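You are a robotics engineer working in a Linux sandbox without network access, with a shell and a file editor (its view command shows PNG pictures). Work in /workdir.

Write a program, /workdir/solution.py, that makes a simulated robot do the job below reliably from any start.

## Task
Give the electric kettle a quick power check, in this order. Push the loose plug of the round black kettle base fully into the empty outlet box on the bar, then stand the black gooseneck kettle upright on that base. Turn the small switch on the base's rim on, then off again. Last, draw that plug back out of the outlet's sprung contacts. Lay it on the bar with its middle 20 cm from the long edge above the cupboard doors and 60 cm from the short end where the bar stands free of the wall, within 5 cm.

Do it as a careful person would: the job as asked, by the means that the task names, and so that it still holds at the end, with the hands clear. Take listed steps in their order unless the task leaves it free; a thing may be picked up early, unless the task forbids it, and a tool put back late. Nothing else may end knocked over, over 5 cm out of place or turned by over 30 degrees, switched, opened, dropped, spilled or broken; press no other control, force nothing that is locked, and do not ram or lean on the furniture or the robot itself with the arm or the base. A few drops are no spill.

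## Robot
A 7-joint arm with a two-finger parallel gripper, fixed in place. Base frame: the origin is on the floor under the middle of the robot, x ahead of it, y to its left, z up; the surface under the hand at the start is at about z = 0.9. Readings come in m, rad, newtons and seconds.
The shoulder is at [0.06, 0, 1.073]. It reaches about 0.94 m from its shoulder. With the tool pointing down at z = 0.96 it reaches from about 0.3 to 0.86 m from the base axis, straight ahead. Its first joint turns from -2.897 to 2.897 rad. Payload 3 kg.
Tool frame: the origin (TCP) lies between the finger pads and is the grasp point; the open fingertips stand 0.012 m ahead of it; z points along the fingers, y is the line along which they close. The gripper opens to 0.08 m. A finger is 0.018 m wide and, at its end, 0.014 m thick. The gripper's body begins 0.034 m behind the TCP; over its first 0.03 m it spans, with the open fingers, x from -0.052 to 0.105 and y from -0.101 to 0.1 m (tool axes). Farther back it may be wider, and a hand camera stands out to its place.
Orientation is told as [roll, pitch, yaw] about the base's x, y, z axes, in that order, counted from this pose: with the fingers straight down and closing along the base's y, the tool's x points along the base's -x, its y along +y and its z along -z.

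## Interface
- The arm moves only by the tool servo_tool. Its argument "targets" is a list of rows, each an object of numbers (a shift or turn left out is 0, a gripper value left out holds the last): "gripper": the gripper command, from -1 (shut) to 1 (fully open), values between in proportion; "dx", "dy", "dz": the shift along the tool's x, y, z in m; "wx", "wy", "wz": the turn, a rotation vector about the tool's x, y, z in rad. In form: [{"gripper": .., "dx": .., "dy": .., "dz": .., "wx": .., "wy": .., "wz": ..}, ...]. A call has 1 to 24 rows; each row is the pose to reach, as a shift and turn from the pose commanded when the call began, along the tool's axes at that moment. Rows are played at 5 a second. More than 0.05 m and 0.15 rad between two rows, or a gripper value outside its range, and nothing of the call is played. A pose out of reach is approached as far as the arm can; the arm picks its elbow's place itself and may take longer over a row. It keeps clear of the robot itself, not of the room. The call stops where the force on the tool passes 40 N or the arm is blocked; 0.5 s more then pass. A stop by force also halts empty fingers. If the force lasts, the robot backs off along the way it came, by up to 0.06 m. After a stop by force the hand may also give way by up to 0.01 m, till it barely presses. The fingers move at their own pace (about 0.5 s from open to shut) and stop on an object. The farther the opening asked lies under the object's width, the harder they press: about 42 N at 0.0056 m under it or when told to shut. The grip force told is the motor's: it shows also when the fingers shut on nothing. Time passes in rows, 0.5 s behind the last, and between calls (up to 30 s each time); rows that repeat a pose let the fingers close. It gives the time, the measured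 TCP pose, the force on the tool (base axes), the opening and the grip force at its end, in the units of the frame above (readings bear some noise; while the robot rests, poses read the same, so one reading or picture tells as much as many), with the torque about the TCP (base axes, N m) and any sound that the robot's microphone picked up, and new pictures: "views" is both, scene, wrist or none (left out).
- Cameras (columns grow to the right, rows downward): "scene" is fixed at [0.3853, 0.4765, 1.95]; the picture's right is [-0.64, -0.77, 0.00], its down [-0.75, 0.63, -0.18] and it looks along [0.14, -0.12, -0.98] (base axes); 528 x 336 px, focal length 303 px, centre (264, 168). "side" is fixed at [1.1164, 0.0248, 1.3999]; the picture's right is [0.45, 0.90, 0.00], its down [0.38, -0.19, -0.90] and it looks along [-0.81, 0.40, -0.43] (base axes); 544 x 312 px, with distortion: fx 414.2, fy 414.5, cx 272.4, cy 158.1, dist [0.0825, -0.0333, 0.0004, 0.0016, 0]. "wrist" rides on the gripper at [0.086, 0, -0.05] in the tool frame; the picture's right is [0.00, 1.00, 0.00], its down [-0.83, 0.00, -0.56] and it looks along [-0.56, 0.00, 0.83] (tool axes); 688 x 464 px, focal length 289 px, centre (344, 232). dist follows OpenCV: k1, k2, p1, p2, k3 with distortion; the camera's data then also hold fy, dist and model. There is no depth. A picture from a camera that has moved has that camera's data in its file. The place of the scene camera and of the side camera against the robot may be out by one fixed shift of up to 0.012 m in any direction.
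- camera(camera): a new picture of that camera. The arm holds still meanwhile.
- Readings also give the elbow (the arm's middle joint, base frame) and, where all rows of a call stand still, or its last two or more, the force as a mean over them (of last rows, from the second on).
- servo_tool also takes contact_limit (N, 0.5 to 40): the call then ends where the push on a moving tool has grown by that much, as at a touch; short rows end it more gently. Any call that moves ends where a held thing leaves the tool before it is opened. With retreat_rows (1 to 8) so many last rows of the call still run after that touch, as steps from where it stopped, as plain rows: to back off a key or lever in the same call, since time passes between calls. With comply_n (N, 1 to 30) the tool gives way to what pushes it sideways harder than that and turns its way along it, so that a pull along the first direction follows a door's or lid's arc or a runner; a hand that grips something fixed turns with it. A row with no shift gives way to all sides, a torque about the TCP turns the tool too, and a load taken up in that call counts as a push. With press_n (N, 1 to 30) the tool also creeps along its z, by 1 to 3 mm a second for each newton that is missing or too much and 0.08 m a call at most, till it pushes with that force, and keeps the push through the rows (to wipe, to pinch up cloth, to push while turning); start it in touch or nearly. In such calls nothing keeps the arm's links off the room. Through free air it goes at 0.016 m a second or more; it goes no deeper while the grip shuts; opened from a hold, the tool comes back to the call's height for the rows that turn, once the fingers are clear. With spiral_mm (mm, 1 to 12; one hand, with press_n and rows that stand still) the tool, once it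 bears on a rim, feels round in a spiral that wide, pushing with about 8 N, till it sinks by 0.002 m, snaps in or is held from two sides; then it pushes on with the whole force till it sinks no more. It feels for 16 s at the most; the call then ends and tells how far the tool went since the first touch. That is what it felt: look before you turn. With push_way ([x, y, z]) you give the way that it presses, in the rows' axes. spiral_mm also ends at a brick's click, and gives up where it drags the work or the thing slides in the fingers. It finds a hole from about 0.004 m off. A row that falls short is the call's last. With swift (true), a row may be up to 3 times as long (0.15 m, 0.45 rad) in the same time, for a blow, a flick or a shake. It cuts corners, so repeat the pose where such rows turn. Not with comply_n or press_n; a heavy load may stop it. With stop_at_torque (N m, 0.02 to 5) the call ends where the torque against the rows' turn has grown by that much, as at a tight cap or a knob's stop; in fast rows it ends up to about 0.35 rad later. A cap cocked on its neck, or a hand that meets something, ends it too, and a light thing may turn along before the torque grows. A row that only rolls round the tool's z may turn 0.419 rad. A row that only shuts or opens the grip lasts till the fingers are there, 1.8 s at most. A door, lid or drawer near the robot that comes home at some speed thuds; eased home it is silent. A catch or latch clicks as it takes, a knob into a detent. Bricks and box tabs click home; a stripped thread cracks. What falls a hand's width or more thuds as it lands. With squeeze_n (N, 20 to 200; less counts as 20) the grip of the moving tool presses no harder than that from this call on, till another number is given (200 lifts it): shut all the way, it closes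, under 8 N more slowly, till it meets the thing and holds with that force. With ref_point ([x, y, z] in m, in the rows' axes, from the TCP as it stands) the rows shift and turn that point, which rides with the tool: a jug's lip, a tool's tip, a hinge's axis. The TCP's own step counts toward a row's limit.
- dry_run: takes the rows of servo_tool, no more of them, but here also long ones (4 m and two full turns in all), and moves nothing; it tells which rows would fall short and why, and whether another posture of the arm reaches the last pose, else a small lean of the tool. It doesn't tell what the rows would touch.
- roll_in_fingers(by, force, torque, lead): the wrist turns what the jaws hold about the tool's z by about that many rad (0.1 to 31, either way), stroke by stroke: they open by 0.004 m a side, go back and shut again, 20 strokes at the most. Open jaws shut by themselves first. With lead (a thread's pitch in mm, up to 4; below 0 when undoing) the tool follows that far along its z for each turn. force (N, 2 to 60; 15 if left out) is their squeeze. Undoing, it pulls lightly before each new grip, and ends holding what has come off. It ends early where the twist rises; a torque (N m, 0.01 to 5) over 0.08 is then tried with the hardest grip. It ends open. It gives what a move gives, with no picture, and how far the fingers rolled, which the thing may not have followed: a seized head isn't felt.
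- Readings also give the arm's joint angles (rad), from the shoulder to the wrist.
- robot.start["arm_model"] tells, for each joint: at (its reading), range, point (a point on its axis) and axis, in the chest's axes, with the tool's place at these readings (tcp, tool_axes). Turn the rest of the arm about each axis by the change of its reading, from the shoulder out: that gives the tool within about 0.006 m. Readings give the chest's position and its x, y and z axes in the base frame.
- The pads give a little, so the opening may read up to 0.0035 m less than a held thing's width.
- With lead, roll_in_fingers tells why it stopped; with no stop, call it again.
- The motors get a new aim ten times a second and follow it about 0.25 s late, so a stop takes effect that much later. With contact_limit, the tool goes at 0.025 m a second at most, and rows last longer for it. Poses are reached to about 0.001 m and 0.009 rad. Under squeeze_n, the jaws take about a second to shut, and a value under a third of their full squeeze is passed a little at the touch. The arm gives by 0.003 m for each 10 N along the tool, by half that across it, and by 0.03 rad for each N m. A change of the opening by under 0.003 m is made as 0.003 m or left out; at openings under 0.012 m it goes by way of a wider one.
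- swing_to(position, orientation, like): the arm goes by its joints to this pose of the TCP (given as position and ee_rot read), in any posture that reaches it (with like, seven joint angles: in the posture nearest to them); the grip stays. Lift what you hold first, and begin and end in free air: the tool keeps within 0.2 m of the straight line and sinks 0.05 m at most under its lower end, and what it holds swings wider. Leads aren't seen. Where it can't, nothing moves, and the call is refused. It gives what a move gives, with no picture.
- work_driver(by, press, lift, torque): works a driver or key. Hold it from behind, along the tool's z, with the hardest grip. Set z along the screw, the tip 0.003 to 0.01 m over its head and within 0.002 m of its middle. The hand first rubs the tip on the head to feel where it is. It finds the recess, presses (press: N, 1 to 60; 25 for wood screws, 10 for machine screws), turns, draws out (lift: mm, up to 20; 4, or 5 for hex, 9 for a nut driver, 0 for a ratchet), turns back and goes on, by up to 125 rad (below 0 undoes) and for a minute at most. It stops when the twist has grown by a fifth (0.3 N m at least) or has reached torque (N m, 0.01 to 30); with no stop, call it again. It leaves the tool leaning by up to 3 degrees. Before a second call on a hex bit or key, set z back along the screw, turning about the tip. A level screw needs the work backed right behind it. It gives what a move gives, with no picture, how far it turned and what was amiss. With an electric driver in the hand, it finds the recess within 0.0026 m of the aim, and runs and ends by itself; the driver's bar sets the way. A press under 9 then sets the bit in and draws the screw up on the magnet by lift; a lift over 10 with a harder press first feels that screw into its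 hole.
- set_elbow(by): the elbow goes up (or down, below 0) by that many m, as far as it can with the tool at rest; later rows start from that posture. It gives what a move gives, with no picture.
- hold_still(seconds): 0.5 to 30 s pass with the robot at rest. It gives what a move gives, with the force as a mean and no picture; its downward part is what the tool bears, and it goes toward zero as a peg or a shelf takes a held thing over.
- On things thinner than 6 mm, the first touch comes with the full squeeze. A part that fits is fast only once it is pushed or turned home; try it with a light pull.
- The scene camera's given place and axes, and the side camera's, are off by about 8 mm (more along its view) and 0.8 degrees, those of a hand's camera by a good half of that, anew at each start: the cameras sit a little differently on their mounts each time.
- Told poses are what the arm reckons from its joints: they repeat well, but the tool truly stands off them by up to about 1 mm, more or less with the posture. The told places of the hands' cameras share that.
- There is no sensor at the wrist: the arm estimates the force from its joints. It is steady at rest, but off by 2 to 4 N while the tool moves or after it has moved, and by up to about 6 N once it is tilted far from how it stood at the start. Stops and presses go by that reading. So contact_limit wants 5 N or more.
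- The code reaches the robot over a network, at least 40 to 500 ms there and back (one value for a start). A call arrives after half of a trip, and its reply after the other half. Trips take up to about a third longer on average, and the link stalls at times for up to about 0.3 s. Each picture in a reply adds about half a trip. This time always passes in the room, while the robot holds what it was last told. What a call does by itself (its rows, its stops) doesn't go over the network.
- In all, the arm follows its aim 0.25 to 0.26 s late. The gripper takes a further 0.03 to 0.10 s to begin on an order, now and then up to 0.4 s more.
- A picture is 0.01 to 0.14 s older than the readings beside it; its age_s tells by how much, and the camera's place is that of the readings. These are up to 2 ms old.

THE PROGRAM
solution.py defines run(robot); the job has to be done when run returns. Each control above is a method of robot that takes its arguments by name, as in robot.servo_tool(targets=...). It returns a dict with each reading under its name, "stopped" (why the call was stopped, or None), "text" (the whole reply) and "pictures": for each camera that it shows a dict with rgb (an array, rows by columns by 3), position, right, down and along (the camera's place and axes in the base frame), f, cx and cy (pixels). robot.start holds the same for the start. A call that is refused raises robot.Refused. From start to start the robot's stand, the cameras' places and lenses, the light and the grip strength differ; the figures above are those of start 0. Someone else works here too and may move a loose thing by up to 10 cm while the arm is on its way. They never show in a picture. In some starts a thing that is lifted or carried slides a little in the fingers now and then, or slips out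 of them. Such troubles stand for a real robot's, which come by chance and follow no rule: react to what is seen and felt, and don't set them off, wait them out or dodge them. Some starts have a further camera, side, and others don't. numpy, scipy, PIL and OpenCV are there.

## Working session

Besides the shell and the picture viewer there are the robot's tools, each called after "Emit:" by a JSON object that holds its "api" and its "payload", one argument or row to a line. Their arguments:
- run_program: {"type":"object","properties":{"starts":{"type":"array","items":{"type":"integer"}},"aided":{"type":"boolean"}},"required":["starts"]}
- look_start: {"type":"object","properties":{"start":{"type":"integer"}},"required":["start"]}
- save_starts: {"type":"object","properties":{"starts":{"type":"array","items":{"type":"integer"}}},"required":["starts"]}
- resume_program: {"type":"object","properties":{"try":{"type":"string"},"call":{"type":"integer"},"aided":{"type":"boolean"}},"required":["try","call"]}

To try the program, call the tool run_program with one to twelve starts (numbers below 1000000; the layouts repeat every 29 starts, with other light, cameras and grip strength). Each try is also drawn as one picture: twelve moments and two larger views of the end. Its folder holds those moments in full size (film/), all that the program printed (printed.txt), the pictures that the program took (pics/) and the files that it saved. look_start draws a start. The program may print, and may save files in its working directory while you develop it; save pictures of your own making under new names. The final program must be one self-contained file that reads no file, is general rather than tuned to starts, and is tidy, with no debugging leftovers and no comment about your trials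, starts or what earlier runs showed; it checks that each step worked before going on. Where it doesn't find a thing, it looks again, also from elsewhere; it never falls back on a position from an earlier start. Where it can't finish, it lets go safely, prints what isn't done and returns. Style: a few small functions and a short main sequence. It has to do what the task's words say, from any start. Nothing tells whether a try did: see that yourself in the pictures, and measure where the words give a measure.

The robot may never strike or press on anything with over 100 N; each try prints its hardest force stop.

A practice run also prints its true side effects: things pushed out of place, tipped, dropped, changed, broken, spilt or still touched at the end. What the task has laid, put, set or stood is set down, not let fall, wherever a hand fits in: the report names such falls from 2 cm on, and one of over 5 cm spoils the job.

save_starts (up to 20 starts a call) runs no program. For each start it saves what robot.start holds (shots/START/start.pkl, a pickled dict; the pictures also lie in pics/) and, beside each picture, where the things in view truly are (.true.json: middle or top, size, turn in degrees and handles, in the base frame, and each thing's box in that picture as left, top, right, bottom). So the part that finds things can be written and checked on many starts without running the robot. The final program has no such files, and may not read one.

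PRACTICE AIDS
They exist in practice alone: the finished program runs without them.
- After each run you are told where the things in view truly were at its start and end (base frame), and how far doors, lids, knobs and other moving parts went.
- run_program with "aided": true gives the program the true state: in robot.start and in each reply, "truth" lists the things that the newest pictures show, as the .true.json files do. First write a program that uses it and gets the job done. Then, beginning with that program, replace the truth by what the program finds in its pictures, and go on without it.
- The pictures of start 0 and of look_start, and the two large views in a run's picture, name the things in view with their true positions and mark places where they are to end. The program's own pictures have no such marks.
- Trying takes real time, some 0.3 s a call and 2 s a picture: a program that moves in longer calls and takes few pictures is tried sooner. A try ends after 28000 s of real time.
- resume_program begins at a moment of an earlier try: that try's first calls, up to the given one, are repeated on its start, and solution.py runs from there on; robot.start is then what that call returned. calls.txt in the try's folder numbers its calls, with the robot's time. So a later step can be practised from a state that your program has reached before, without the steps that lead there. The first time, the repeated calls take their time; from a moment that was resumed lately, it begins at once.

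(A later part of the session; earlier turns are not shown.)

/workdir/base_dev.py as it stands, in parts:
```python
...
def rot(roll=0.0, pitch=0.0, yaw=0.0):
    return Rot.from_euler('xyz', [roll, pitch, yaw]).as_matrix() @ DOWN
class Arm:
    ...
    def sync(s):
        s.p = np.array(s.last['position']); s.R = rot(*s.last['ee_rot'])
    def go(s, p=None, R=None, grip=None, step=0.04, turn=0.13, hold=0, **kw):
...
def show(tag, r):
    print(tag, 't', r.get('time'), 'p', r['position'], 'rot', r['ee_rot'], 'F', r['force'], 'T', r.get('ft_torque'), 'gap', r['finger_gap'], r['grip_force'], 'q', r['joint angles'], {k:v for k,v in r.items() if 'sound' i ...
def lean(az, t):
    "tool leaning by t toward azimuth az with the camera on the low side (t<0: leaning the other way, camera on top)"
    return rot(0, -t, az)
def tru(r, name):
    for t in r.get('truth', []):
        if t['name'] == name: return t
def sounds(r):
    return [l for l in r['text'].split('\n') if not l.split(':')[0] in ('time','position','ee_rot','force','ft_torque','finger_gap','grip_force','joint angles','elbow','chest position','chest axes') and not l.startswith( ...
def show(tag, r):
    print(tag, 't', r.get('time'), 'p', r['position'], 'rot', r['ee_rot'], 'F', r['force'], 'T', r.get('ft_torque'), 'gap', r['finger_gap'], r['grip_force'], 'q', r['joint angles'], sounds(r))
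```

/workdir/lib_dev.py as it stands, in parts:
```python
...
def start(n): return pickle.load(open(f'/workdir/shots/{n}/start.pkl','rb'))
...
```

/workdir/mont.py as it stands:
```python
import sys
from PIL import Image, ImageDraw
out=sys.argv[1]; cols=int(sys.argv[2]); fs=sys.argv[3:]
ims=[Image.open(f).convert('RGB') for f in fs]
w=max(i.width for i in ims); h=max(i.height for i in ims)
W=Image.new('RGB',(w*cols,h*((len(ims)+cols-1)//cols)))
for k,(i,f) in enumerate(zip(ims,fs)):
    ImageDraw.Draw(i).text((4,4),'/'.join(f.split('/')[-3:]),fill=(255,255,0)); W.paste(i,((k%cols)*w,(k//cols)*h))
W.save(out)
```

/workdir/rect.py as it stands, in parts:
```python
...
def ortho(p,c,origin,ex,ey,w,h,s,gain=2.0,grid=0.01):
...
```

Emit:
{"api": "run_program", "payload": {
  "starts": [0,1,2],
  "aided": true
}}

```text
start 0: the program ran to its end; ended at 30 s after 13 calls; force stops 0; side effects: kettle tipped; spilled 116 ml or g; kettle is still touched; something was spilt; picture: runs/007_start0/film.png
truly, at the start (base frame, m): kettle base plug middle [0.65, 0.28, 0.921], turned 180.0 degrees; socket middle [0.776, 0.34, 0.962], turned -90.0 degrees; gooseneck kettle middle [0.47, 0.707, 0.975], turned 90.0 degrees; kettle's base top [0.485, 0.425, 0.918], turned 90.0 degrees; kettle switch middle [0.377, 0.425, 0.925], turned to -0.0 degrees (shut 0.0, open 14.0); hopper lid middle [0.535, -0.16, 1.256], turned 90.0 degrees; grinder switch middle [0.438, -0.16, 1.102], turned to 0.0 degrees (shut 0.0, open 60.0); dosing cup middle [0.4, -0.03, 0.925], turned 90.0 degrees; burr grinder middle [0.513, -0.16, 1.074], turned 90.0 degrees; steel grounds cup middle [0.47, -0.16, 0.957], turned 90.0 degrees
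truly, at the end (base frame, m): kettle base plug middle [0.65, 0.28, 0.921], turned 180.0 degrees; socket middle [0.776, 0.34, 0.962], turned -90.0 degrees; gooseneck kettle middle [0.47, 0.664, 0.995], turned 90.0 degrees; kettle's base top [0.485, 0.425, 0.918], turned 90.0 degrees; kettle switch middle [0.377, 0.425, 0.925], turned to -0.0 degrees (shut 0.0, open 14.0); kettle lid middle [0.469, 0.713, 1.064], turned 90.0 degrees; kettle base middle [0.467, 0.425, 0.912], turned 90.0 degrees; mug middle [0.72, 0.57, 0.947], turned -70.0 degrees; kettle base cord middle [0.635, 0.384, 0.928]; mug middle [0.75, 0.7, 0.947], turned -120.0 degrees; teaspoon middle [0.77, 0.84, 0.907], turned 165.0 degrees
truly, parts that move: kettle switch turns from 0 (shut) to 14 (open) degrees: -0 at the start, -0 to -0 on the way, -0 at the end; grinder switch turns from 0 (shut) to 60 (open) degrees: 0 at the start, 0 to 0 on the way, 0 at the end
up 3.2 [0.4491, 0.4007, 1.2204] [-0.005, -0.298, 1.573] F [-0.8, -1.0, 0.8] T [0.27, 0.0, -0.01] 0.0801 0.0 | ([0.47, 0.707, 0.975], 90.0, 0) []
pre 5.2 [0.4698, 0.5063, 1.0852] [0.0, -0.784, 1.571] F [-1.0, -2.3, -2.2] T [0.42, 0.09, -0.13] 0.0801 0.0 | ([0.47, 0.707, 0.975], 90.0, 0) []
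at 7.7 [0.4698, 0.5911, 1.0006] [0.0, -0.782, 1.571] F [0.1, -0.5, -2.2] T [0.45, 0.16, 0.04] 0.0801 0.1 | ([0.47, 0.707, 0.975], 90.0, 0) []
grip 9.8 [0.4698, 0.5911, 1.0005] [0.002, -0.782, 1.569] F [-0.3, -2.2, -2.3] T [0.27, 0.25, -0.03] 0.0233 41.9 | ([0.47, 0.707, 0.975], 90.0, 0) []
lift 11.1 [0.4696, 0.592, 1.0027] [0.002, -0.775, 1.569] F [0.6, 1.5, -8.7] T [0.02, 0.3, 0.14] 0.0233 41.6 | ([0.47, 0.707, 0.976], 90.0, 1) []
lift 12.7 [0.4697, 0.5915, 1.0107] [0.002, -0.777, 1.571] F [-0.2, 0.2, -8.0] T [0.31, 0.22, 0.03] 0.0233 41.9 | ([0.47, 0.705, 0.978], 90.0, 3) []
lift 14.6 [0.4699, 0.592, 1.02] [0.002, -0.778, 1.571] F [-0.3, 0.1, -9.1] T [0.23, 0.23, 0.02] 0.0233 41.9 | ([0.47, 0.704, 0.981], 90.0, 7) []
lift 16.4 [0.47, 0.5914, 1.0307] [0.002, -0.78, 1.571] F [-0.1, -1.3, -6.1] T [0.39, 0.25, 0.12] 0.0233 41.9 | ([0.47, 0.7, 0.984], 90.0, 11) []
lift 18.8 [0.4699, 0.5917, 1.0498] [0.002, -0.779, 1.571] F [0.7, 0.8, -9.8] T [0.29, 0.33, 0.04] 0.0233 41.8 | ([0.47, 0.693, 0.989], 90.0, 19) []
lift 21.0 [0.4695, 0.5917, 1.0698] [0.004, -0.777, 1.569] F [-0.6, 0.6, -10.0] T [0.3, 0.18, -0.1] 0.0233 42.2 | ([0.47, 0.682, 0.992], 90.0, 28) []
lift 23.2 [0.4699, 0.5916, 1.0899] [0.002, -0.778, 1.571] F [0.6, -0.2, -10.7] T [0.16, 0.19, 0.15] 0.0233 41.8 | ([0.47, 0.664, 0.995], 90.0, 40) []
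wait 30.3 [0.4698, 0.5916, 1.0899] [0.002, -0.78, 1.571] F [0.7, -0.1, -10.4] T [0.2, 0.17, 0.14] 0.0233 42.4 | ([0.47, 0.664, 0.995], 90.0, 40) []

start 1: the program ran to its end; ended at 31 s after 13 calls; force stops 0; side effects: kettle tipped; spilled 118 ml or g; kettle is still touched; something was spilt; picture: runs/007_start1/film.png
truly, at the start (base frame, m): kettle base plug middle [0.6, 0.33, 0.921], turned 180.0 degrees; socket middle [0.726, 0.39, 0.962], turned -90.0 degrees; gooseneck kettle middle [0.42, 0.757, 0.975], turned 90.0 degrees; kettle's base top [0.435, 0.475, 0.918], turned 90.0 degrees; kettle switch middle [0.327, 0.475, 0.925], turned to -0.0 degrees (shut 0.0, open 14.0); kettle base middle [0.417, 0.475, 0.912], turned 90.0 degrees; kettle lid middle [0.42, 0.75, 1.059], turned 90.0 degrees
truly, at the end (base frame, m): kettle base plug middle [0.6, 0.33, 0.921], turned 180.0 degrees; socket middle [0.726, 0.39, 0.962], turned -90.0 degrees; gooseneck kettle middle [0.42, 0.715, 0.995], turned 90.0 degrees; kettle's base top [0.435, 0.475, 0.918], turned 90.0 degrees; kettle switch middle [0.327, 0.475, 0.925], turned to -0.0 degrees (shut 0.0, open 14.0); kettle lid middle [0.42, 0.763, 1.064], turned 90.0 degrees; kettle base middle [0.417, 0.475, 0.912], turned 90.0 degrees; mug middle [0.67, 0.62, 0.947], turned -70.0 degrees; kettle base cord middle [0.585, 0.434, 0.928]; mug middle [0.7, 0.75, 0.947], turned -120.0 degrees; teaspoon middle [0.72, 0.89, 0.907], turned 165.0 degrees
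truly, parts that move: kettle switch turns from 0 (shut) to 14 (open) degrees: -0 at the start, -0 to -0 on the way, -0 at the end
up 3.3 [0.4497, 0.4005, 1.22] [0.0, -0.298, 1.572] F [-1.2, -0.8, 1.1] T [-0.01, -0.23, 0.06] 0.08 0.0 | ([0.42, 0.757, 0.975], 90.0, 0) []
pre 5.6 [0.4199, 0.5555, 1.0841] [-0.002, -0.787, 1.569] F [-0.3, 0.2, -0.3] T [-0.02, -0.18, -0.01] 0.08 0.0 | ([0.42, 0.757, 0.975], 90.0, 0) []
at 8.1 [0.4198, 0.641, 0.9996] [-0.002, -0.785, 1.571] F [0.1, -0.1, -0.7] T [0.09, -0.22, 0.02] 0.08 0.2 | ([0.42, 0.757, 0.975], 90.0, 0) []
grip 10.0 [0.4199, 0.6408, 0.9997] [-0.002, -0.787, 1.571] F [-0.1, -0.7, -0.3] T [0.07, -0.24, 0.01] 0.0235 44.5 | ([0.42, 0.757, 0.975], 90.0, 0) []
lift 11.4 [0.4197, 0.6416, 1.0019] [-0.002, -0.775, 1.569] F [0.0, 1.8, -8.4] T [-0.24, -0.23, -0.1] 0.0235 45.0 | ([0.42, 0.757, 0.976], 90.0, 1) []
lift 13.1 [0.4195, 0.641, 1.0095] [-0.002, -0.777, 1.569] F [-0.7, 1.5, -8.5] T [-0.2, -0.18, -0.17] 0.0235 45.4 | ([0.42, 0.755, 0.978], 90.0, 3) []
lift 14.9 [0.4197, 0.641, 1.0197] [-0.002, -0.778, 1.569] F [1.0, 0.9, -7.4] T [-0.23, -0.13, -0.03] 0.0235 45.1 | ([0.42, 0.753, 0.981], 90.0, 7) []
lift 16.8 [0.4199, 0.6412, 1.0299] [-0.002, -0.78, 1.569] F [0.5, 1.0, -9.5] T [-0.1, -0.25, -0.1] 0.0235 44.9 | ([0.42, 0.751, 0.984], 90.0, 11) []
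lift 19.1 [0.4199, 0.6415, 1.0498] [-0.002, -0.778, 1.57] F [0.5, 1.5, -9.8] T [-0.17, -0.15, -0.04] 0.0235 45.0 | ([0.42, 0.744, 0.989], 90.0, 19) []
lift 21.4 [0.4201, 0.6409, 1.0693] [-0.002, -0.778, 1.569] F [-0.3, 0.1, -8.5] T [-0.17, -0.11, -0.14] 0.0235 45.3 | ([0.42, 0.732, 0.992], 90.0, 28) []
lift 23.7 [0.4194, 0.641, 1.089] [-0.002, -0.784, 1.571] F [-0.5, 0.7, -11.2] T [-0.06, -0.22, -0.16] 0.0235 45.2 | ([0.42, 0.715, 0.995], 90.0, 40) []
wait 31.0 [0.4204, 0.6411, 1.0899] [0.002, -0.786, 1.569] F [-1.8, 0.2, -8.2] T [-0.14, -0.14, -0.11] 0.0232 45.2 | ([0.42, 0.715, 0.995], 90.0, 40) []

start 2: the program ran to its end; ended at 32 s after 13 calls; force stops 0; side effects: kettle tipped; spilled 115 ml or g; kettle is still touched; something was spilt; picture: runs/007_start2/film.png
truly, at the start (base frame, m): kettle base plug middle [0.6, 0.28, 0.921], turned 180.0 degrees; socket middle [0.726, 0.34, 0.962], turned -90.0 degrees; gooseneck kettle middle [0.42, 0.707, 0.975], turned 90.0 degrees; kettle's base top [0.435, 0.425, 0.918], turned 90.0 degrees; kettle switch middle [0.327, 0.425, 0.925], turned to -0.0 degrees (shut 0.0, open 14.0); grinder switch middle [0.388, -0.16, 1.102], turned to 0.0 degrees (shut 0.0, open 60.0); burr grinder middle [0.463, -0.16, 1.074], turned 90.0 degrees; dosing cup middle [0.35, -0.03, 0.925], turned 90.0 degrees; steel grounds cup middle [0.42, -0.16, 0.957], turned 90.0 degrees; burr grinder cord middle [0.633, -0.038, 0.906]; burr grinder plug middle [0.712, 0.02, 0.962], turned -90.0 degrees; dial middle [0.35, -0.29, 0.948], turned to 0.0 degrees (shut 0.0, open 355.0); kitchen timer middle [0.35, -0.29, 0.917], turned -100.0 degrees; lid middle [0.67, -0.275, 1.017], turned -90.0 degrees
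truly, at the end (base frame, m): kettle base plug middle [0.6, 0.28, 0.921], turned 180.0 degrees; socket middle [0.726, 0.34, 0.962], turned -90.0 degrees; gooseneck kettle middle [0.42, 0.665, 0.995], turned 90.0 degrees; kettle's base top [0.435, 0.425, 0.918], turned 90.0 degrees; kettle switch middle [0.327, 0.425, 0.925], turned to -0.0 degrees (shut 0.0, open 14.0); kettle lid middle [0.42, 0.713, 1.064], turned 90.0 degrees; kettle base middle [0.417, 0.425, 0.912], turned 90.0 degrees; mug middle [0.67, 0.57, 0.947], turned -70.0 degrees; kettle base cord middle [0.585, 0.384, 0.928]; mug middle [0.7, 0.7, 0.947], turned -120.0 degrees; teaspoon middle [0.72, 0.84, 0.907], turned 165.0 degrees
truly, parts that move: kettle switch turns from 0 (shut) to 14 (open) degrees: -0 at the start, -0 to -0 on the way, -0 at the end; grinder switch turns from 0 (shut) to 60 (open) degrees: 0 at the start, 0 to 0 on the way, 0 at the end; dial turns from 0 (shut) to 355 (open) degrees: 0 at the start, 0 to 0 on the way, 0 at the end
up 3.3 [0.4505, 0.4006, 1.2199] [0.002, -0.3, 1.571] F [-0.3, 1.0, 0.2] T [-0.05, 0.2, 0.34] 0.0799 0.1 | ([0.42, 0.707, 0.975], 90.0, 0) []
pre 5.4 [0.4203, 0.5065, 1.0851] [-0.007, -0.784, 1.579] F [3.0, -1.0, 1.7] T [-0.08, 0.39, 0.87] 0.0799 0.1 | ([0.42, 0.707, 0.975], 90.0, 0) []
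at 8.0 [0.42, 0.5914, 1.0] [0.0, -0.785, 1.569] F [2.3, 1.1, 1.2] T [-0.05, 0.6, 0.74] 0.0799 0.1 | ([0.42, 0.707, 0.975], 90.0, 0) []
grip 9.9 [0.42, 0.5913, 1.0001] [0.0, -0.787, 1.569] F [2.3, 1.1, 1.3] T [-0.2, 0.59, 0.64] 0.0235 35.4 | ([0.42, 0.707, 0.975], 90.0, 0) []
lift 11.4 [0.4197, 0.5916, 1.0023] [0.0, -0.779, 1.569] F [0.7, 2.2, -6.0] T [-0.2, 0.24, 0.73] 0.0235 35.1 | ([0.42, 0.707, 0.976], 90.0, 1) []
lift 13.2 [0.4206, 0.5911, 1.0101] [0.002, -0.782, 1.571] F [-0.3, 1.8, -5.6] T [-0.28, 0.2, 0.66] 0.0235 34.9 | ([0.42, 0.705, 0.978], 90.0, 3) []
lift 15.1 [0.4199, 0.591, 1.0191] [0.002, -0.78, 1.569] F [2.0, 2.6, -6.7] T [-0.24, 0.22, 0.62] 0.0235 34.9 | ([0.42, 0.703, 0.981], 90.0, 7) []
lift 17.0 [0.42, 0.5913, 1.0293] [0.002, -0.782, 1.569] F [1.5, 3.1, -7.5] T [-0.1, 0.21, 0.67] 0.0235 35.2 | ([0.42, 0.701, 0.984], 90.0, 10) []
lift 19.3 [0.4203, 0.5917, 1.0497] [0.0, -0.782, 1.569] F [1.6, 3.1, -6.3] T [-0.47, 0.27, 0.63] 0.0235 35.2 | ([0.42, 0.694, 0.989], 90.0, 18) []
lift 21.6 [0.4205, 0.5914, 1.069] [0.004, -0.782, 1.569] F [1.6, 2.0, -7.4] T [-0.13, 0.35, 0.71] 0.0235 35.4 | ([0.42, 0.682, 0.992], 90.0, 28) []
lift 23.9 [0.4207, 0.5916, 1.0893] [0.002, -0.782, 1.569] F [1.9, 2.4, -9.4] T [-0.17, 0.47, 0.64] 0.0235 34.8 | ([0.42, 0.665, 0.995], 90.0, 39) []
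wait 31.3 [0.4207, 0.5915, 1.0893] [0.002, -0.784, 1.569] F [2.0, 2.3, -8.8] T [-0.13, 0.46, 0.64] 0.0235 34.9 | ([0.42, 0.665, 0.995], 90.0, 39) []
```

```bash
cd /workdir; for d in $(ls -d runs/* | tail -3); do echo $d; cat $d/printed.txt; done
```

```text
runs/007_start0
up 3.2 [0.4491, 0.4007, 1.2204] [-0.005, -0.298, 1.573] F [-0.8, -1.0, 0.8] T [0.27, 0.0, -0.01] 0.0801 0.0 | ([0.47, 0.707, 0.975], 90.0, 0) []
pre 5.2 [0.4698, 0.5063, 1.0852] [0.0, -0.784, 1.571] F [-1.0, -2.3, -2.2] T [0.42, 0.09, -0.13] 0.0801 0.0 | ([0.47, 0.707, 0.975], 90.0, 0) []
at 7.7 [0.4698, 0.5911, 1.0006] [0.0, -0.782, 1.571] F [0.1, -0.5, -2.2] T [0.45, 0.16, 0.04] 0.0801 0.1 | ([0.47, 0.707, 0.975], 90.0, 0) []
grip 9.8 [0.4698, 0.5911, 1.0005] [0.002, -0.782, 1.569] F [-0.3, -2.2, -2.3] T [0.27, 0.25, -0.03] 0.0233 41.9 | ([0.47, 0.707, 0.975], 90.0, 0) []
lift 11.1 [0.4696, 0.592, 1.0027] [0.002, -0.775, 1.569] F [0.6, 1.5, -8.7] T [0.02, 0.3, 0.14] 0.0233 41.6 | ([0.47, 0.707, 0.976], 90.0, 1) []
lift 12.7 [0.4697, 0.5915, 1.0107] [0.002, -0.777, 1.571] F [-0.2, 0.2, -8.0] T [0.31, 0.22, 0.03] 0.0233 41.9 | ([0.47, 0.705, 0.978], 90.0, 3) []
lift 14.6 [0.4699, 0.592, 1.02] [0.002, -0.778, 1.571] F [-0.3, 0.1, -9.1] T [0.23, 0.23, 0.02] 0.0233 41.9 | ([0.47, 0.704, 0.981], 90.0, 7) []
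lift 16.4 [0.47, 0.5914, 1.0307] [0.002, -0.78, 1.571] F [-0.1, -1.3, -6.1] T [0.39, 0.25, 0.12] 0.0233 41.9 | ([0.47, 0.7, 0.984], 90.0, 11) []
lift 18.8 [0.4699, 0.5917, 1.0498] [0.002, -0.779, 1.571] F [0.7, 0.8, -9.8] T [0.29, 0.33, 0.04] 0.0233 41.8 | ([0.47, 0.693, 0.989], 90.0, 19) []
lift 21.0 [0.4695, 0.5917, 1.0698] [0.004, -0.777, 1.569] F [-0.6, 0.6, -10.0] T [0.3, 0.18, -0.1] 0.0233 42.2 | ([0.47, 0.682, 0.992], 90.0, 28) []
lift 23.2 [0.4699, 0.5916, 1.0899] [0.002, -0.778, 1.571] F [0.6, -0.2, -10.7] T [0.16, 0.19, 0.15] 0.0233 41.8 | ([0.47, 0.664, 0.995], 90.0, 40) []
wait 30.3 [0.4698, 0.5916, 1.0899] [0.002, -0.78, 1.571] F [0.7, -0.1, -10.4] T [0.2, 0.17, 0.14] 0.0233 42.4 | ([0.47, 0.664, 0.995], 90.0, 40) []
runs/007_start1
up 3.3 [0.4497, 0.4005, 1.22] [0.0, -0.298, 1.572] F [-1.2, -0.8, 1.1] T [-0.01, -0.23, 0.06] 0.08 0.0 | ([0.42, 0.757, 0.975], 90.0, 0) []
pre 5.6 [0.4199, 0.5555, 1.0841] [-0.002, -0.787, 1.569] F [-0.3, 0.2, -0.3] T [-0.02, -0.18, -0.01] 0.08 0.0 | ([0.42, 0.757, 0.975], 90.0, 0) []
at 8.1 [0.4198, 0.641, 0.9996] [-0.002, -0.785, 1.571] F [0.1, -0.1, -0.7] T [0.09, -0.22, 0.02] 0.08 0.2 | ([0.42, 0.757, 0.975], 90.0, 0) []
grip 10.0 [0.4199, 0.6408, 0.9997] [-0.002, -0.787, 1.571] F [-0.1, -0.7, -0.3] T [0.07, -0.24, 0.01] 0.0235 44.5 | ([0.42, 0.757, 0.975], 90.0, 0) []
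lift 11.4 [0.4197, 0.6416, 1.0019] [-0.002, -0.775, 1.569] F [0.0, 1.8, -8.4] T [-0.24, -0.23, -0.1] 0.0235 45.0 | ([0.42, 0.757, 0.976], 90.0, 1) []
lift 13.1 [0.4195, 0.641, 1.0095] [-0.002, -0.777, 1.569] F [-0.7, 1.5, -8.5] T [-0.2, -0.18, -0.17] 0.0235 45.4 | ([0.42, 0.755, 0.978], 90.0, 3) []
lift 14.9 [0.4197, 0.641, 1.0197] [-0.002, -0.778, 1.569] F [1.0, 0.9, -7.4] T [-0.23, -0.13, -0.03] 0.0235 45.1 | ([0.42, 0.753, 0.981], 90.0, 7) []
lift 16.8 [0.4199, 0.6412, 1.0299] [-0.002, -0.78, 1.569] F [0.5, 1.0, -9.5] T [-0.1, -0.25, -0.1] 0.0235 44.9 | ([0.42, 0.751, 0.984], 90.0, 11) []
lift 19.1 [0.4199, 0.6415, 1.0498] [-0.002, -0.778, 1.57] F [0.5, 1.5, -9.8] T [-0.17, -0.15, -0.04] 0.0235 45.0 | ([0.42, 0.744, 0.989], 90.0, 19) []
lift 21.4 [0.4201, 0.6409, 1.0693] [-0.002, -0.778, 1.569] F [-0.3, 0.1, -8.5] T [-0.17, -0.11, -0.14] 0.0235 45.3 | ([0.42, 0.732, 0.992], 90.0, 28) []
lift 23.7 [0.4194, 0.641, 1.089] [-0.002, -0.784, 1.571] F [-0.5, 0.7, -11.2] T [-0.06, -0.22, -0.16] 0.0235 45.2 | ([0.42, 0.715, 0.995], 90.0, 40) []
wait 31.0 [0.4204, 0.6411, 1.0899] [0.002, -0.786, 1.569] F [-1.8, 0.2, -8.2] T [-0.14, -0.14, -0.11] 0.0232 45.2 | ([0.42, 0.715, 0.995], 90.0, 40) []
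runs/007_start2
up 3.3 [0.4505, 0.4006, 1.2199] [0.002, -0.3, 1.571] F [-0.3, 1.0, 0.2] T [-0.05, 0.2, 0.34] 0.0799 0.1 | ([0.42, 0.707, 0.975], 90.0, 0) []
pre 5.4 [0.4203, 0.5065, 1.0851] [-0.007, -0.784, 1.579] F [3.0, -1.0, 1.7] T [-0.08, 0.39, 0.87] 0.0799 0.1 | ([0.42, 0.707, 0.975], 90.0, 0) []
at 8.0 [0.42, 0.5914, 1.0] [0.0, -0.785, 1.569] F [2.3, 1.1, 1.2] T [-0.05, 0.6, 0.74] 0.0799 0.1 | ([0.42, 0.707, 0.975], 90.0, 0) []
grip 9.9 [0.42, 0.5913, 1.0001] [0.0, -0.787, 1.569] F [2.3, 1.1, 1.3] T [-0.2, 0.59, 0.64] 0.0235 35.4 | ([0.42, 0.707, 0.975], 90.0, 0) []
lift 11.4 [0.4197, 0.5916, 1.0023] [0.0, -0.779, 1.569] F [0.7, 2.2, -6.0] T [-0.2, 0.24, 0.73] 0.0235 35.1 | ([0.42, 0.707, 0.976], 90.0, 1) []
lift 13.2 [0.4206, 0.5911, 1.0101] [0.002, -0.782, 1.571] F [-0.3, 1.8, -5.6] T [-0.28, 0.2, 0.66] 0.0235 34.9 | ([0.42, 0.705, 0.978], 90.0, 3) []
lift 15.1 [0.4199, 0.591, 1.0191] [0.002, -0.78, 1.569] F [2.0, 2.6, -6.7] T [-0.24, 0.22, 0.62] 0.0235 34.9 | ([0.42, 0.703, 0.981], 90.0, 7) []
lift 17.0 [0.42, 0.5913, 1.0293] [0.002, -0.782, 1.569] F [1.5, 3.1, -7.5] T [-0.1, 0.21, 0.67] 0.0235 35.2 | ([0.42, 0.701, 0.984], 90.0, 10) []
lift 19.3 [0.4203, 0.5917, 1.0497] [0.0, -0.782, 1.569] F [1.6, 3.1, -6.3] T [-0.47, 0.27, 0.63] 0.0235 35.2 | ([0.42, 0.694, 0.989], 90.0, 18) []
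lift 21.6 [0.4205, 0.5914, 1.069] [0.004, -0.782, 1.569] F [1.6, 2.0, -7.4] T [-0.13, 0.35, 0.71] 0.0235 35.4 | ([0.42, 0.682, 0.992], 90.0, 28) []
lift 23.9 [0.4207, 0.5916, 1.0893] [0.002, -0.782, 1.569] F [1.9, 2.4, -9.4] T [-0.17, 0.47, 0.64] 0.0235 34.8 | ([0.42, 0.665, 0.995], 90.0, 39) []
wait 31.3 [0.4207, 0.5915, 1.0893] [0.002, -0.784, 1.569] F [2.0, 2.3, -8.8] T [-0.13, 0.46, 0.64] 0.0235 34.9 | ([0.42, 0.665, 0.995], 90.0, 39) []
```

```bash
cd /workdir; cat base_dev.py > solution.py; cat >> solution.py <<'E'
def run(robot):
    a = Arm(robot)
    c = robot.start['pictures']['side']
    r = a.go([0.55,0.28,1.25], rot(), hold=1, views='wrist')
    r = a.go(grip=-1, hold=3, views='wrist'); show('shut', r)
    r = a.go(grip=-0.7, hold=3, views='wrist'); show('shut', r)
    r = a.go([0.80,0.18,1.28], rot(0,0,-0.46), hold=1, grip=-1); show('x', r); robot.camera(camera='side')
    r = a.go([0.80,0.18,1.25], rot(0,0,-0.46+np.pi/2), hold=1); show('x', r); robot.camera(camera='side')
    r = a.go([0.88,0.12,1.28], rot(0,-0.8,-0.46), hold=1); show('x', r); robot.camera(camera='side')
    r = a.go([0.88,0.14,1.28], rot(0,-0.8,-0.46)@Rot.from_rotvec([0,0,-np.pi/2]).as_matrix(), hold=1); show('x', r); robot.camera(camera='side')
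E
```

```text
(no output)
```

Emit:
{"api": "run_program", "payload": {
  "starts": [0],
  "aided": true
}}

```text
start 0: the program ran to its end; ended at 21 s after 11 calls; force stops 0; side effects: none; picture: runs/008_start0/film.png
truly, at the start (base frame, m): kettle base plug middle [0.65, 0.28, 0.921], turned 180.0 degrees; socket middle [0.776, 0.34, 0.962], turned -90.0 degrees; gooseneck kettle middle [0.47, 0.707, 0.975], turned 90.0 degrees; kettle's base top [0.485, 0.425, 0.918], turned 90.0 degrees; kettle switch middle [0.377, 0.425, 0.925], turned to -0.0 degrees (shut 0.0, open 14.0); hopper lid middle [0.535, -0.16, 1.256], turned 90.0 degrees; grinder switch middle [0.438, -0.16, 1.102], turned to 0.0 degrees (shut 0.0, open 60.0); dosing cup middle [0.4, -0.03, 0.925], turned 90.0 degrees; burr grinder middle [0.513, -0.16, 1.074], turned 90.0 degrees; steel grounds cup middle [0.47, -0.16, 0.957], turned 90.0 degrees
truly, at the end (base frame, m): kettle base plug middle [0.65, 0.28, 0.921], turned 180.0 degrees; socket middle [0.776, 0.34, 0.962], turned -90.0 degrees; gooseneck kettle middle [0.47, 0.707, 0.975], turned 90.0 degrees; kettle's base top [0.485, 0.425, 0.918], turned 90.0 degrees; kettle switch middle [0.377, 0.425, 0.925], turned to -0.0 degrees (shut 0.0, open 14.0); kettle base cord middle [0.635, 0.384, 0.928]; hopper lid middle [0.535, -0.16, 1.256], turned 90.0 degrees; burr grinder cord middle [0.683, -0.038, 0.906]
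truly, parts that move: kettle switch turns from 0 (shut) to 14 (open) degrees: -0 at the start, -0 to -0 on the way, -0 at the end; grinder switch turns from 0 (shut) to 60 (open) degrees: 0 at the start, 0 to 0 on the way, 0 at the end
shut t 4.3 p [0.5498, 0.2804, 1.2502] rot [0.0, 0.002, -0.002] F [-0.3, -0.1, -0.1] T [0.23, 0.1, 0.03] gap 0.0 32.2 q [0.23, 0.026, 0.295, 1.578, -0.007, 1.541, 0.527] ['mean force: [-0.36, -0.16, -0.1]']
shut t 6.1 p [0.5498, 0.2804, 1.2502] rot [0.0, 0.002, -0.002] F [-0.3, -0.1, -0.1] T [0.22, 0.1, 0.03] gap 0.0121 0.1 q [0.23, 0.026, 0.295, 1.578, -0.007, 1.541, 0.527] ['mean force: [-0.39, -0.15, -0.09]']
x t 8.4 p [0.7095, 0.2154, 1.2681] rot [0.002, 0.002, -0.295] F [-0.9, -0.9, -0.5] T [0.16, -0.01, 0.07] gap 0.0 32.6 q [0.258, 0.719, 0.183, 0.48, -0.126, 1.95, 0.646] ['out of reach, approached as far as the arm can: row 5 (row 5: the arm is stretched; short by 0.02 m and 0.035 rad)']
x t 12.2 p [0.7093, 0.2157, 1.2379] rot [0.005, 0.0, 1.277] F [-0.2, 0.3, -0.9] T [0.25, 0.29, 0.1] gap 0.0 32.6 q [0.143, 0.543, 0.309, 0.885, -0.157, 1.737, -0.894] []
x t 16.2 p [0.7984, 0.1695, 1.269] rot [0.009, -0.799, -0.302] F [-2.7, 0.5, 0.3] T [0.18, -0.16, 0.2] gap 0.0 32.2 q [0.283, 0.291, 0.005, 1.44, -0.586, 0.789, 0.873] []
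x t 20.2 p [0.795, 0.1893, 1.269] rot [-0.798, 0.002, 1.274] F [-0.5, 0.9, 0.4] T [0.04, 0.1, -0.03] gap 0.0 32.4 q [0.194, 0.309, 0.155, 1.41, -0.663, 0.843, -0.648] []
```

```bash
cd /workdir; d=$(ls -d runs/* | tail -1); ls $d/pics/*.png; cat > /tmp/f.py <<E
import sys; sys.path.insert(0,'/workdir')
from rect import *
import glob
c=np.load('/tmp/c0.npy'); fs=sorted(glob.glob('$d/pics/*wrist.png')); ss=sorted(glob.glob('$d/pics/*side.png'))
W=np.zeros((1250,1700,3),np.uint8)
for k,f in enumerate(fs[2:4]):
    p=pic(f); p.update(position=np.array([0.086,0,-0.0496]),right=np.array([0,1.,0]),down=np.array([-0.8268,0,-0.5625]),along=np.array([-0.5625,0,0.8268]))
    im=ortho(p,c,[0.009,-0.05,-0.04],[0,1,0],[0,0,1],0.1,0.06,8000,gain=1.6); W[:im.shape[0],k*820:k*820+im.shape[1]]=im
for k,f in enumerate(ss[1:5]):
    im=cv2.resize(pic(f)['rgb'][:260,100:450],None,fx=1.45,fy=1.45,interpolation=cv2.INTER_CUBIC); y=490+(k//2)*380; x=(k%2)*820; W[y:y+im.shape[0],x:x+im.shape[1]]=im
cv2.imwrite('/tmp/a.png',W[:,:,::-1])
E
python3 /tmp/f.py
```

```text
runs/008_start0/pics/000_scene.png
runs/008_start0/pics/000_side.png
runs/008_start0/pics/000_wrist.png
runs/008_start0/pics/001_wrist.png
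runs/008_start0/pics/002_wrist.png
runs/008_start0/pics/003_wrist.png
runs/008_start0/pics/006_side.png
runs/008_start0/pics/009_side.png
runs/008_start0/pics/011_side.png
runs/008_start0/pics/014_side.png
```

View /tmp/a.png

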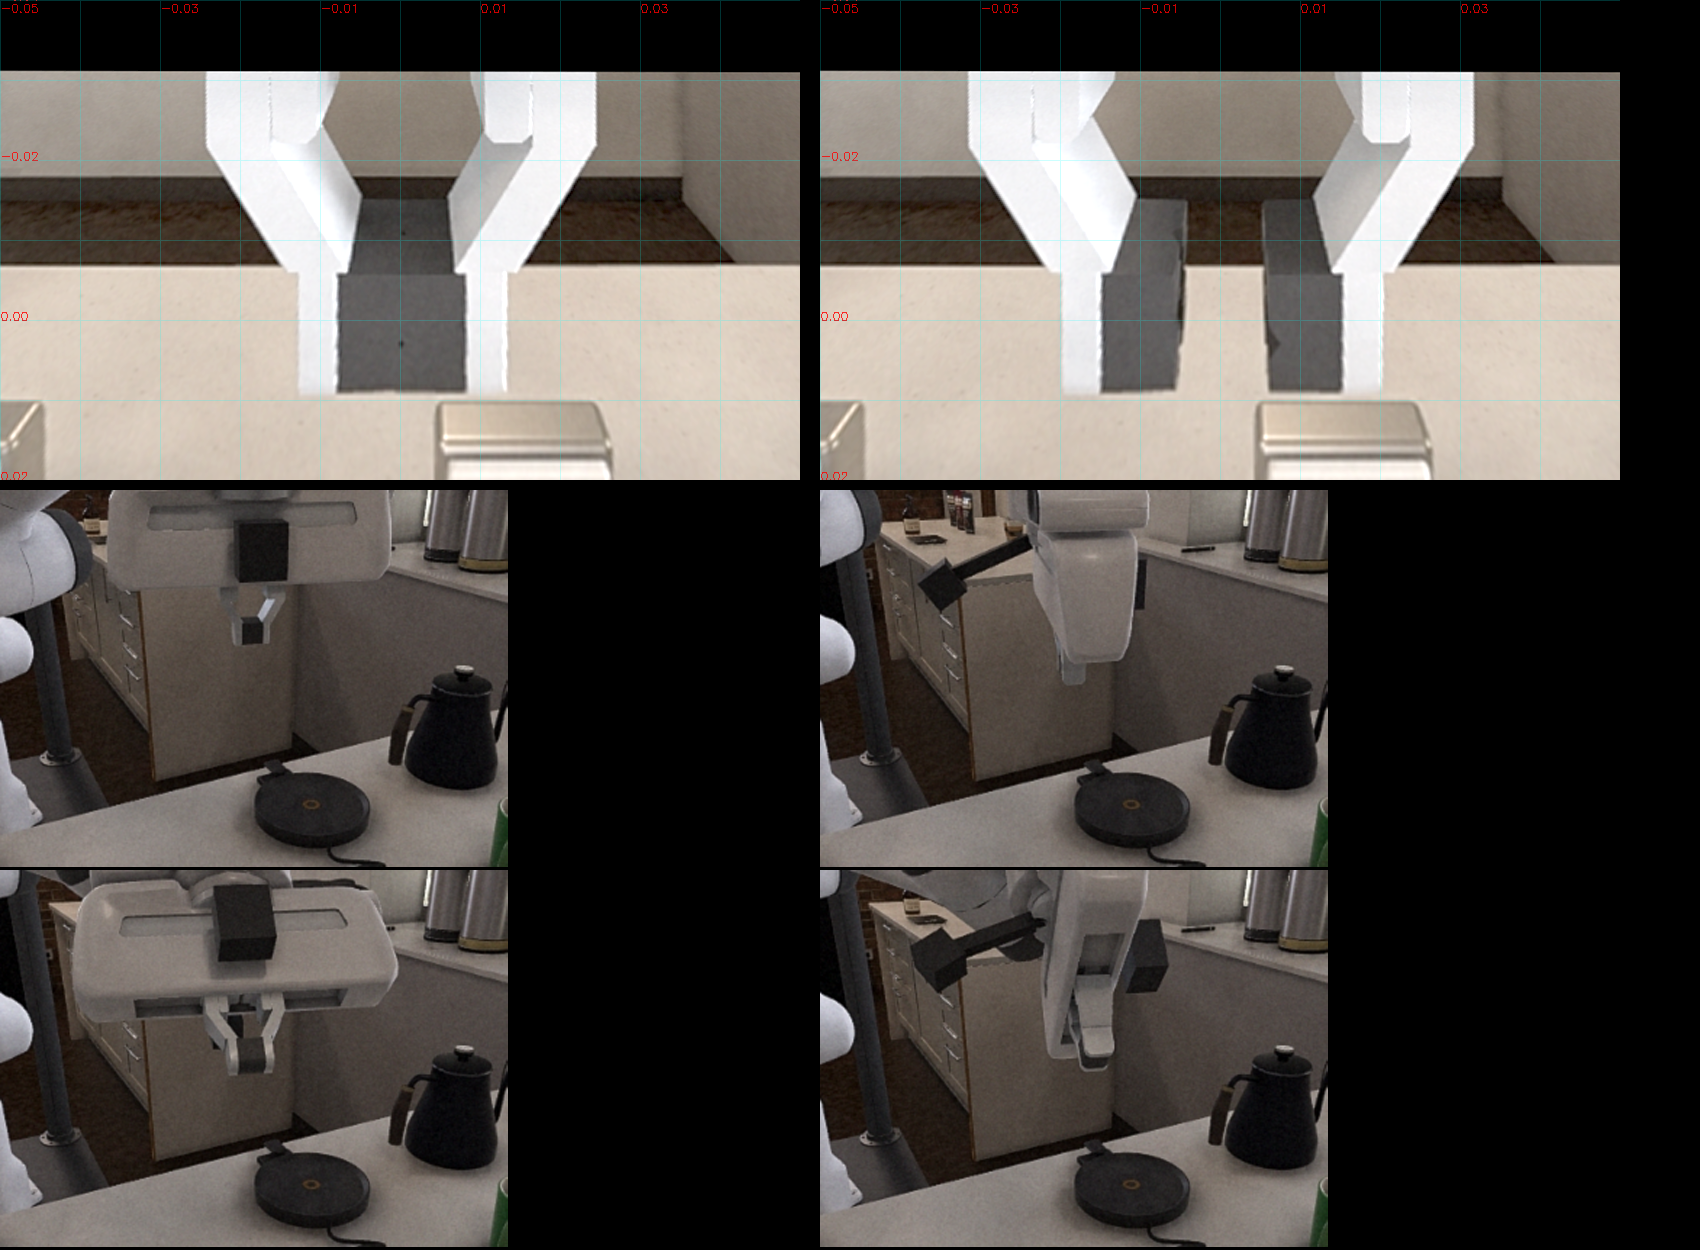

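```bash
cd /workdir; cat base_dev.py > solution.py; cat >> solution.py <<'E'
def run(robot):
    a = Arm(robot)
    def rep(tag, r):
        t = tru(r, 'gooseneck kettle')
        print(tag, r['time'], r['position'], r['ee_rot'], 'F', r['force'], 'T', r['ft_torque'], r['finger_gap'], r['grip_force'], '|', t and (t['centre'], t['yaw'], t['tilt']), [s for s in sounds(r) if 'mean' not in s])
    r = a.go([0.45,0.5,1.2], lean(np.pi*0.5,0.3), grip=0, views='wrist'); rep('up', r)
    k = np.array(tru(r,'gooseneck kettle')['centre']) - [0,0.007,0.075]
    R = lean(np.pi/2, np.radians(20)); off = np.array([0,-0.0625,0.121]); g = k+off
    r = a.go(g-0.06*R[:,2], R, hold=1, views='wrist'); rep('pre', r)
    r = a.go(g-0.01*R[:,2], R, step=0.02, hold=1); rep('pre', r)
    r = a.go(g+0.012*R[:,2], step=0.002, contact_limit=6, views='wrist'); rep('touch', r)
    a.sync(); print('depth', (a.p-g)@R[:,2]); g = a.p-0.002*R[:,2]
    r = a.go(g, R, hold=2); rep('at', r)
    r = a.go(grip=-1, hold=3, views='wrist'); rep('grip', r)
    for h in (0.005,0.01,0.02,0.03,0.04):
        r = a.go(g+[0,0,h], step=0.005, hold=2, views='wrist'); rep('lift', r)
    r = robot.hold_still(seconds=5); r = a.go(hold=2, views='wrist'); rep('wait', r)
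    r = a.go(R=lean(np.pi/2, np.radians(28)), turn=0.03, hold=2, views='wrist'); rep('level', r); robot.camera(camera='side')
E
```

```text
(no output)
```

Emit:
{"api": "run_program", "payload": {
  "starts": [2],
  "aided": true
}}

```text
start 2: the program ran to its end; ended at 34 s after 15 calls; force stops 0; side effects: kettle is still touched; picture: runs/009_start2/film.png
truly, at the start (base frame, m): kettle base plug middle [0.6, 0.28, 0.921], turned 180.0 degrees; socket middle [0.726, 0.34, 0.962], turned -90.0 degrees; gooseneck kettle middle [0.42, 0.707, 0.975], turned 90.0 degrees; kettle's base top [0.435, 0.425, 0.918], turned 90.0 degrees; kettle switch middle [0.327, 0.425, 0.925], turned to -0.0 degrees (shut 0.0, open 14.0); grinder switch middle [0.388, -0.16, 1.102], turned to 0.0 degrees (shut 0.0, open 60.0); burr grinder middle [0.463, -0.16, 1.074], turned 90.0 degrees; dosing cup middle [0.35, -0.03, 0.925], turned 90.0 degrees; steel grounds cup middle [0.42, -0.16, 0.957], turned 90.0 degrees; burr grinder cord middle [0.633, -0.038, 0.906]; burr grinder plug middle [0.712, 0.02, 0.962], turned -90.0 degrees; dial middle [0.35, -0.29, 0.948], turned to 0.0 degrees (shut 0.0, open 355.0); kitchen timer middle [0.35, -0.29, 0.917], turned -100.0 degrees; lid middle [0.67, -0.275, 1.017], turned -90.0 degrees
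truly, at the end (base frame, m): kettle base plug middle [0.6, 0.28, 0.921], turned 180.0 degrees; socket middle [0.726, 0.34, 0.962], turned -90.0 degrees; gooseneck kettle middle [0.419, 0.708, 0.987], turned 91.0 degrees; kettle's base top [0.435, 0.425, 0.918], turned 90.0 degrees; kettle switch middle [0.327, 0.425, 0.925], turned to -0.0 degrees (shut 0.0, open 14.0); kettle lid middle [0.417, 0.723, 1.069], turned 91.0 degrees; kettle base middle [0.417, 0.425, 0.912], turned 90.0 degrees; mug middle [0.67, 0.57, 0.947], turned -70.0 degrees; mug middle [0.7, 0.7, 0.947], turned -120.0 degrees; kettle base cord middle [0.585, 0.384, 0.928]; teaspoon middle [0.72, 0.84, 0.907], turned 165.0 degrees; glass carafe middle [0.4, 1.035, 1.017], turned 28.0 degrees; steel dripper middle [0.398, 1.036, 1.163], turned 90.0 degrees; paper filter middle [0.4, 1.034, 1.154], turned 90.0 degrees; lid middle [0.679, 1.0, 1.016], turned 90.0 degrees
truly, parts that move: kettle switch turns from 0 (shut) to 14 (open) degrees: -0 at the start, -0 to -0 on the way, -0 at the end; grinder switch turns from 0 (shut) to 60 (open) degrees: 0 at the start, 0 to 0 on the way, 0 at the end; dial turns from 0 (shut) to 355 (open) degrees: 0 at the start, 0 to 0 on the way, 0 at the end
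up 4.0 [0.4501, 0.4996, 1.2] [0.0, -0.3, 1.571] F [-0.6, 1.6, 0.4] T [-0.06, 0.11, 0.35] 0.0401 0.1 | ([0.42, 0.707, 0.975], 90.0, 0) []
pre 6.9 [0.4198, 0.6173, 1.0778] [0.0, -0.347, 1.571] F [2.5, 0.2, 3.0] T [0.05, 0.3, 0.72] 0.0401 0.1 | ([0.42, 0.707, 0.975], 90.0, 0) []
pre 8.6 [0.4204, 0.6345, 1.0298] [0.0, -0.347, 1.569] F [1.6, 3.1, 1.6] T [-0.16, 0.25, 0.57] 0.0401 0.0 | ([0.42, 0.707, 0.975], 90.0, 0) []
STOPPED stopped in row 9: the force on the tool changed by as much as was asked; the commanded pose now lies on the row's line, as far along as the tool got
touch 11.2 [0.4201, 0.6383, 1.0206] [0.0, -0.347, 1.569] F [0.6, 2.3, 2.5] T [-0.36, 0.05, 0.59] 0.0401 0.0 | ([0.42, 0.707, 0.975], 90.0, 0) ["stopped in row 9: the force on the tool changed by as much as was asked; the commanded pose now lies on the row's line, as far along as the tool got"]
depth 0.0006494931629748647
at 12.8 [0.4204, 0.6373, 1.0214] [0.0, -0.347, 1.569] F [0.1, 2.3, 1.0] T [-0.18, -0.04, 0.39] 0.0401 0.0 | ([0.42, 0.707, 0.975], 90.0, 0) []
grip 14.6 [0.4207, 0.637, 1.0225] [0.0, -0.347, 1.569] F [0.0, 2.0, 0.9] T [-0.17, -0.01, 0.25] 0.0 27.4 | ([0.42, 0.707, 0.975], 90.0, 0) []
lift 16.1 [0.4203, 0.638, 1.0237] [0.0, -0.344, 1.569] F [-0.2, 3.3, -7.3] T [-0.19, -0.06, 0.27] 0.0 27.4 | ([0.42, 0.707, 0.976], 90.0, 0) []
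lift 17.8 [0.42, 0.6381, 1.029] [0.0, -0.346, 1.569] F [-0.3, 3.9, -7.3] T [-0.29, -0.3, 0.34] 0.0 26.9 | ([0.42, 0.706, 0.978], 90.0, 3) []
lift 19.7 [0.4199, 0.6382, 1.0395] [0.0, -0.346, 1.569] F [-0.5, 2.9, -7.3] T [-0.3, 0.08, 0.49] 0.0 26.9 | ([0.42, 0.705, 0.982], 90.0, 8) []
lift 21.7 [0.4201, 0.6371, 1.0508] [0.0, -0.347, 1.569] F [0.8, 0.5, -5.1] T [-0.15, 0.04, 0.48] 0.0 27.2 | ([0.42, 0.706, 0.985], 90.0, 12) []
lift 23.6 [0.4202, 0.6376, 1.059] [0.0, -0.347, 1.569] F [1.3, 2.7, -8.8] T [-0.04, 0.11, 0.65] 0.0 27.4 | ([0.42, 0.708, 0.987], 90.0, 15) []
wait 31.1 [0.4202, 0.6376, 1.0591] [0.0, -0.346, 1.569] F [1.3, 2.3, -8.7] T [-0.06, 0.11, 0.65] 0.0 26.6 | ([0.42, 0.708, 0.987], 90.0, 15) []
level 33.5 [0.4199, 0.6374, 1.0599] [-0.002, -0.491, 1.571] F [1.0, 1.4, -5.1] T [0.05, 0.18, 0.47] 0.0 27.2 | ([0.419, 0.708, 0.987], 91.0, 15) []
```

```bash
cd /workdir; d=$(ls -d runs/* | tail -1); f=($(ls $d/pics/*wrist.png)); s=($(ls $d/pics/*side.png)); python3 mont.py /tmp/a.png 3 ${f[@]:3:2} ${f[@]:6:1} ${f[@]: -2:2} ${s[@]: -1:1}; python3 -c "
from PIL import Image
Image.open('/tmp/a.png').point(lambda v:int(255*(v/255)**0.6)).save('/tmp/a.png')"
```

```text
(no output)
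```

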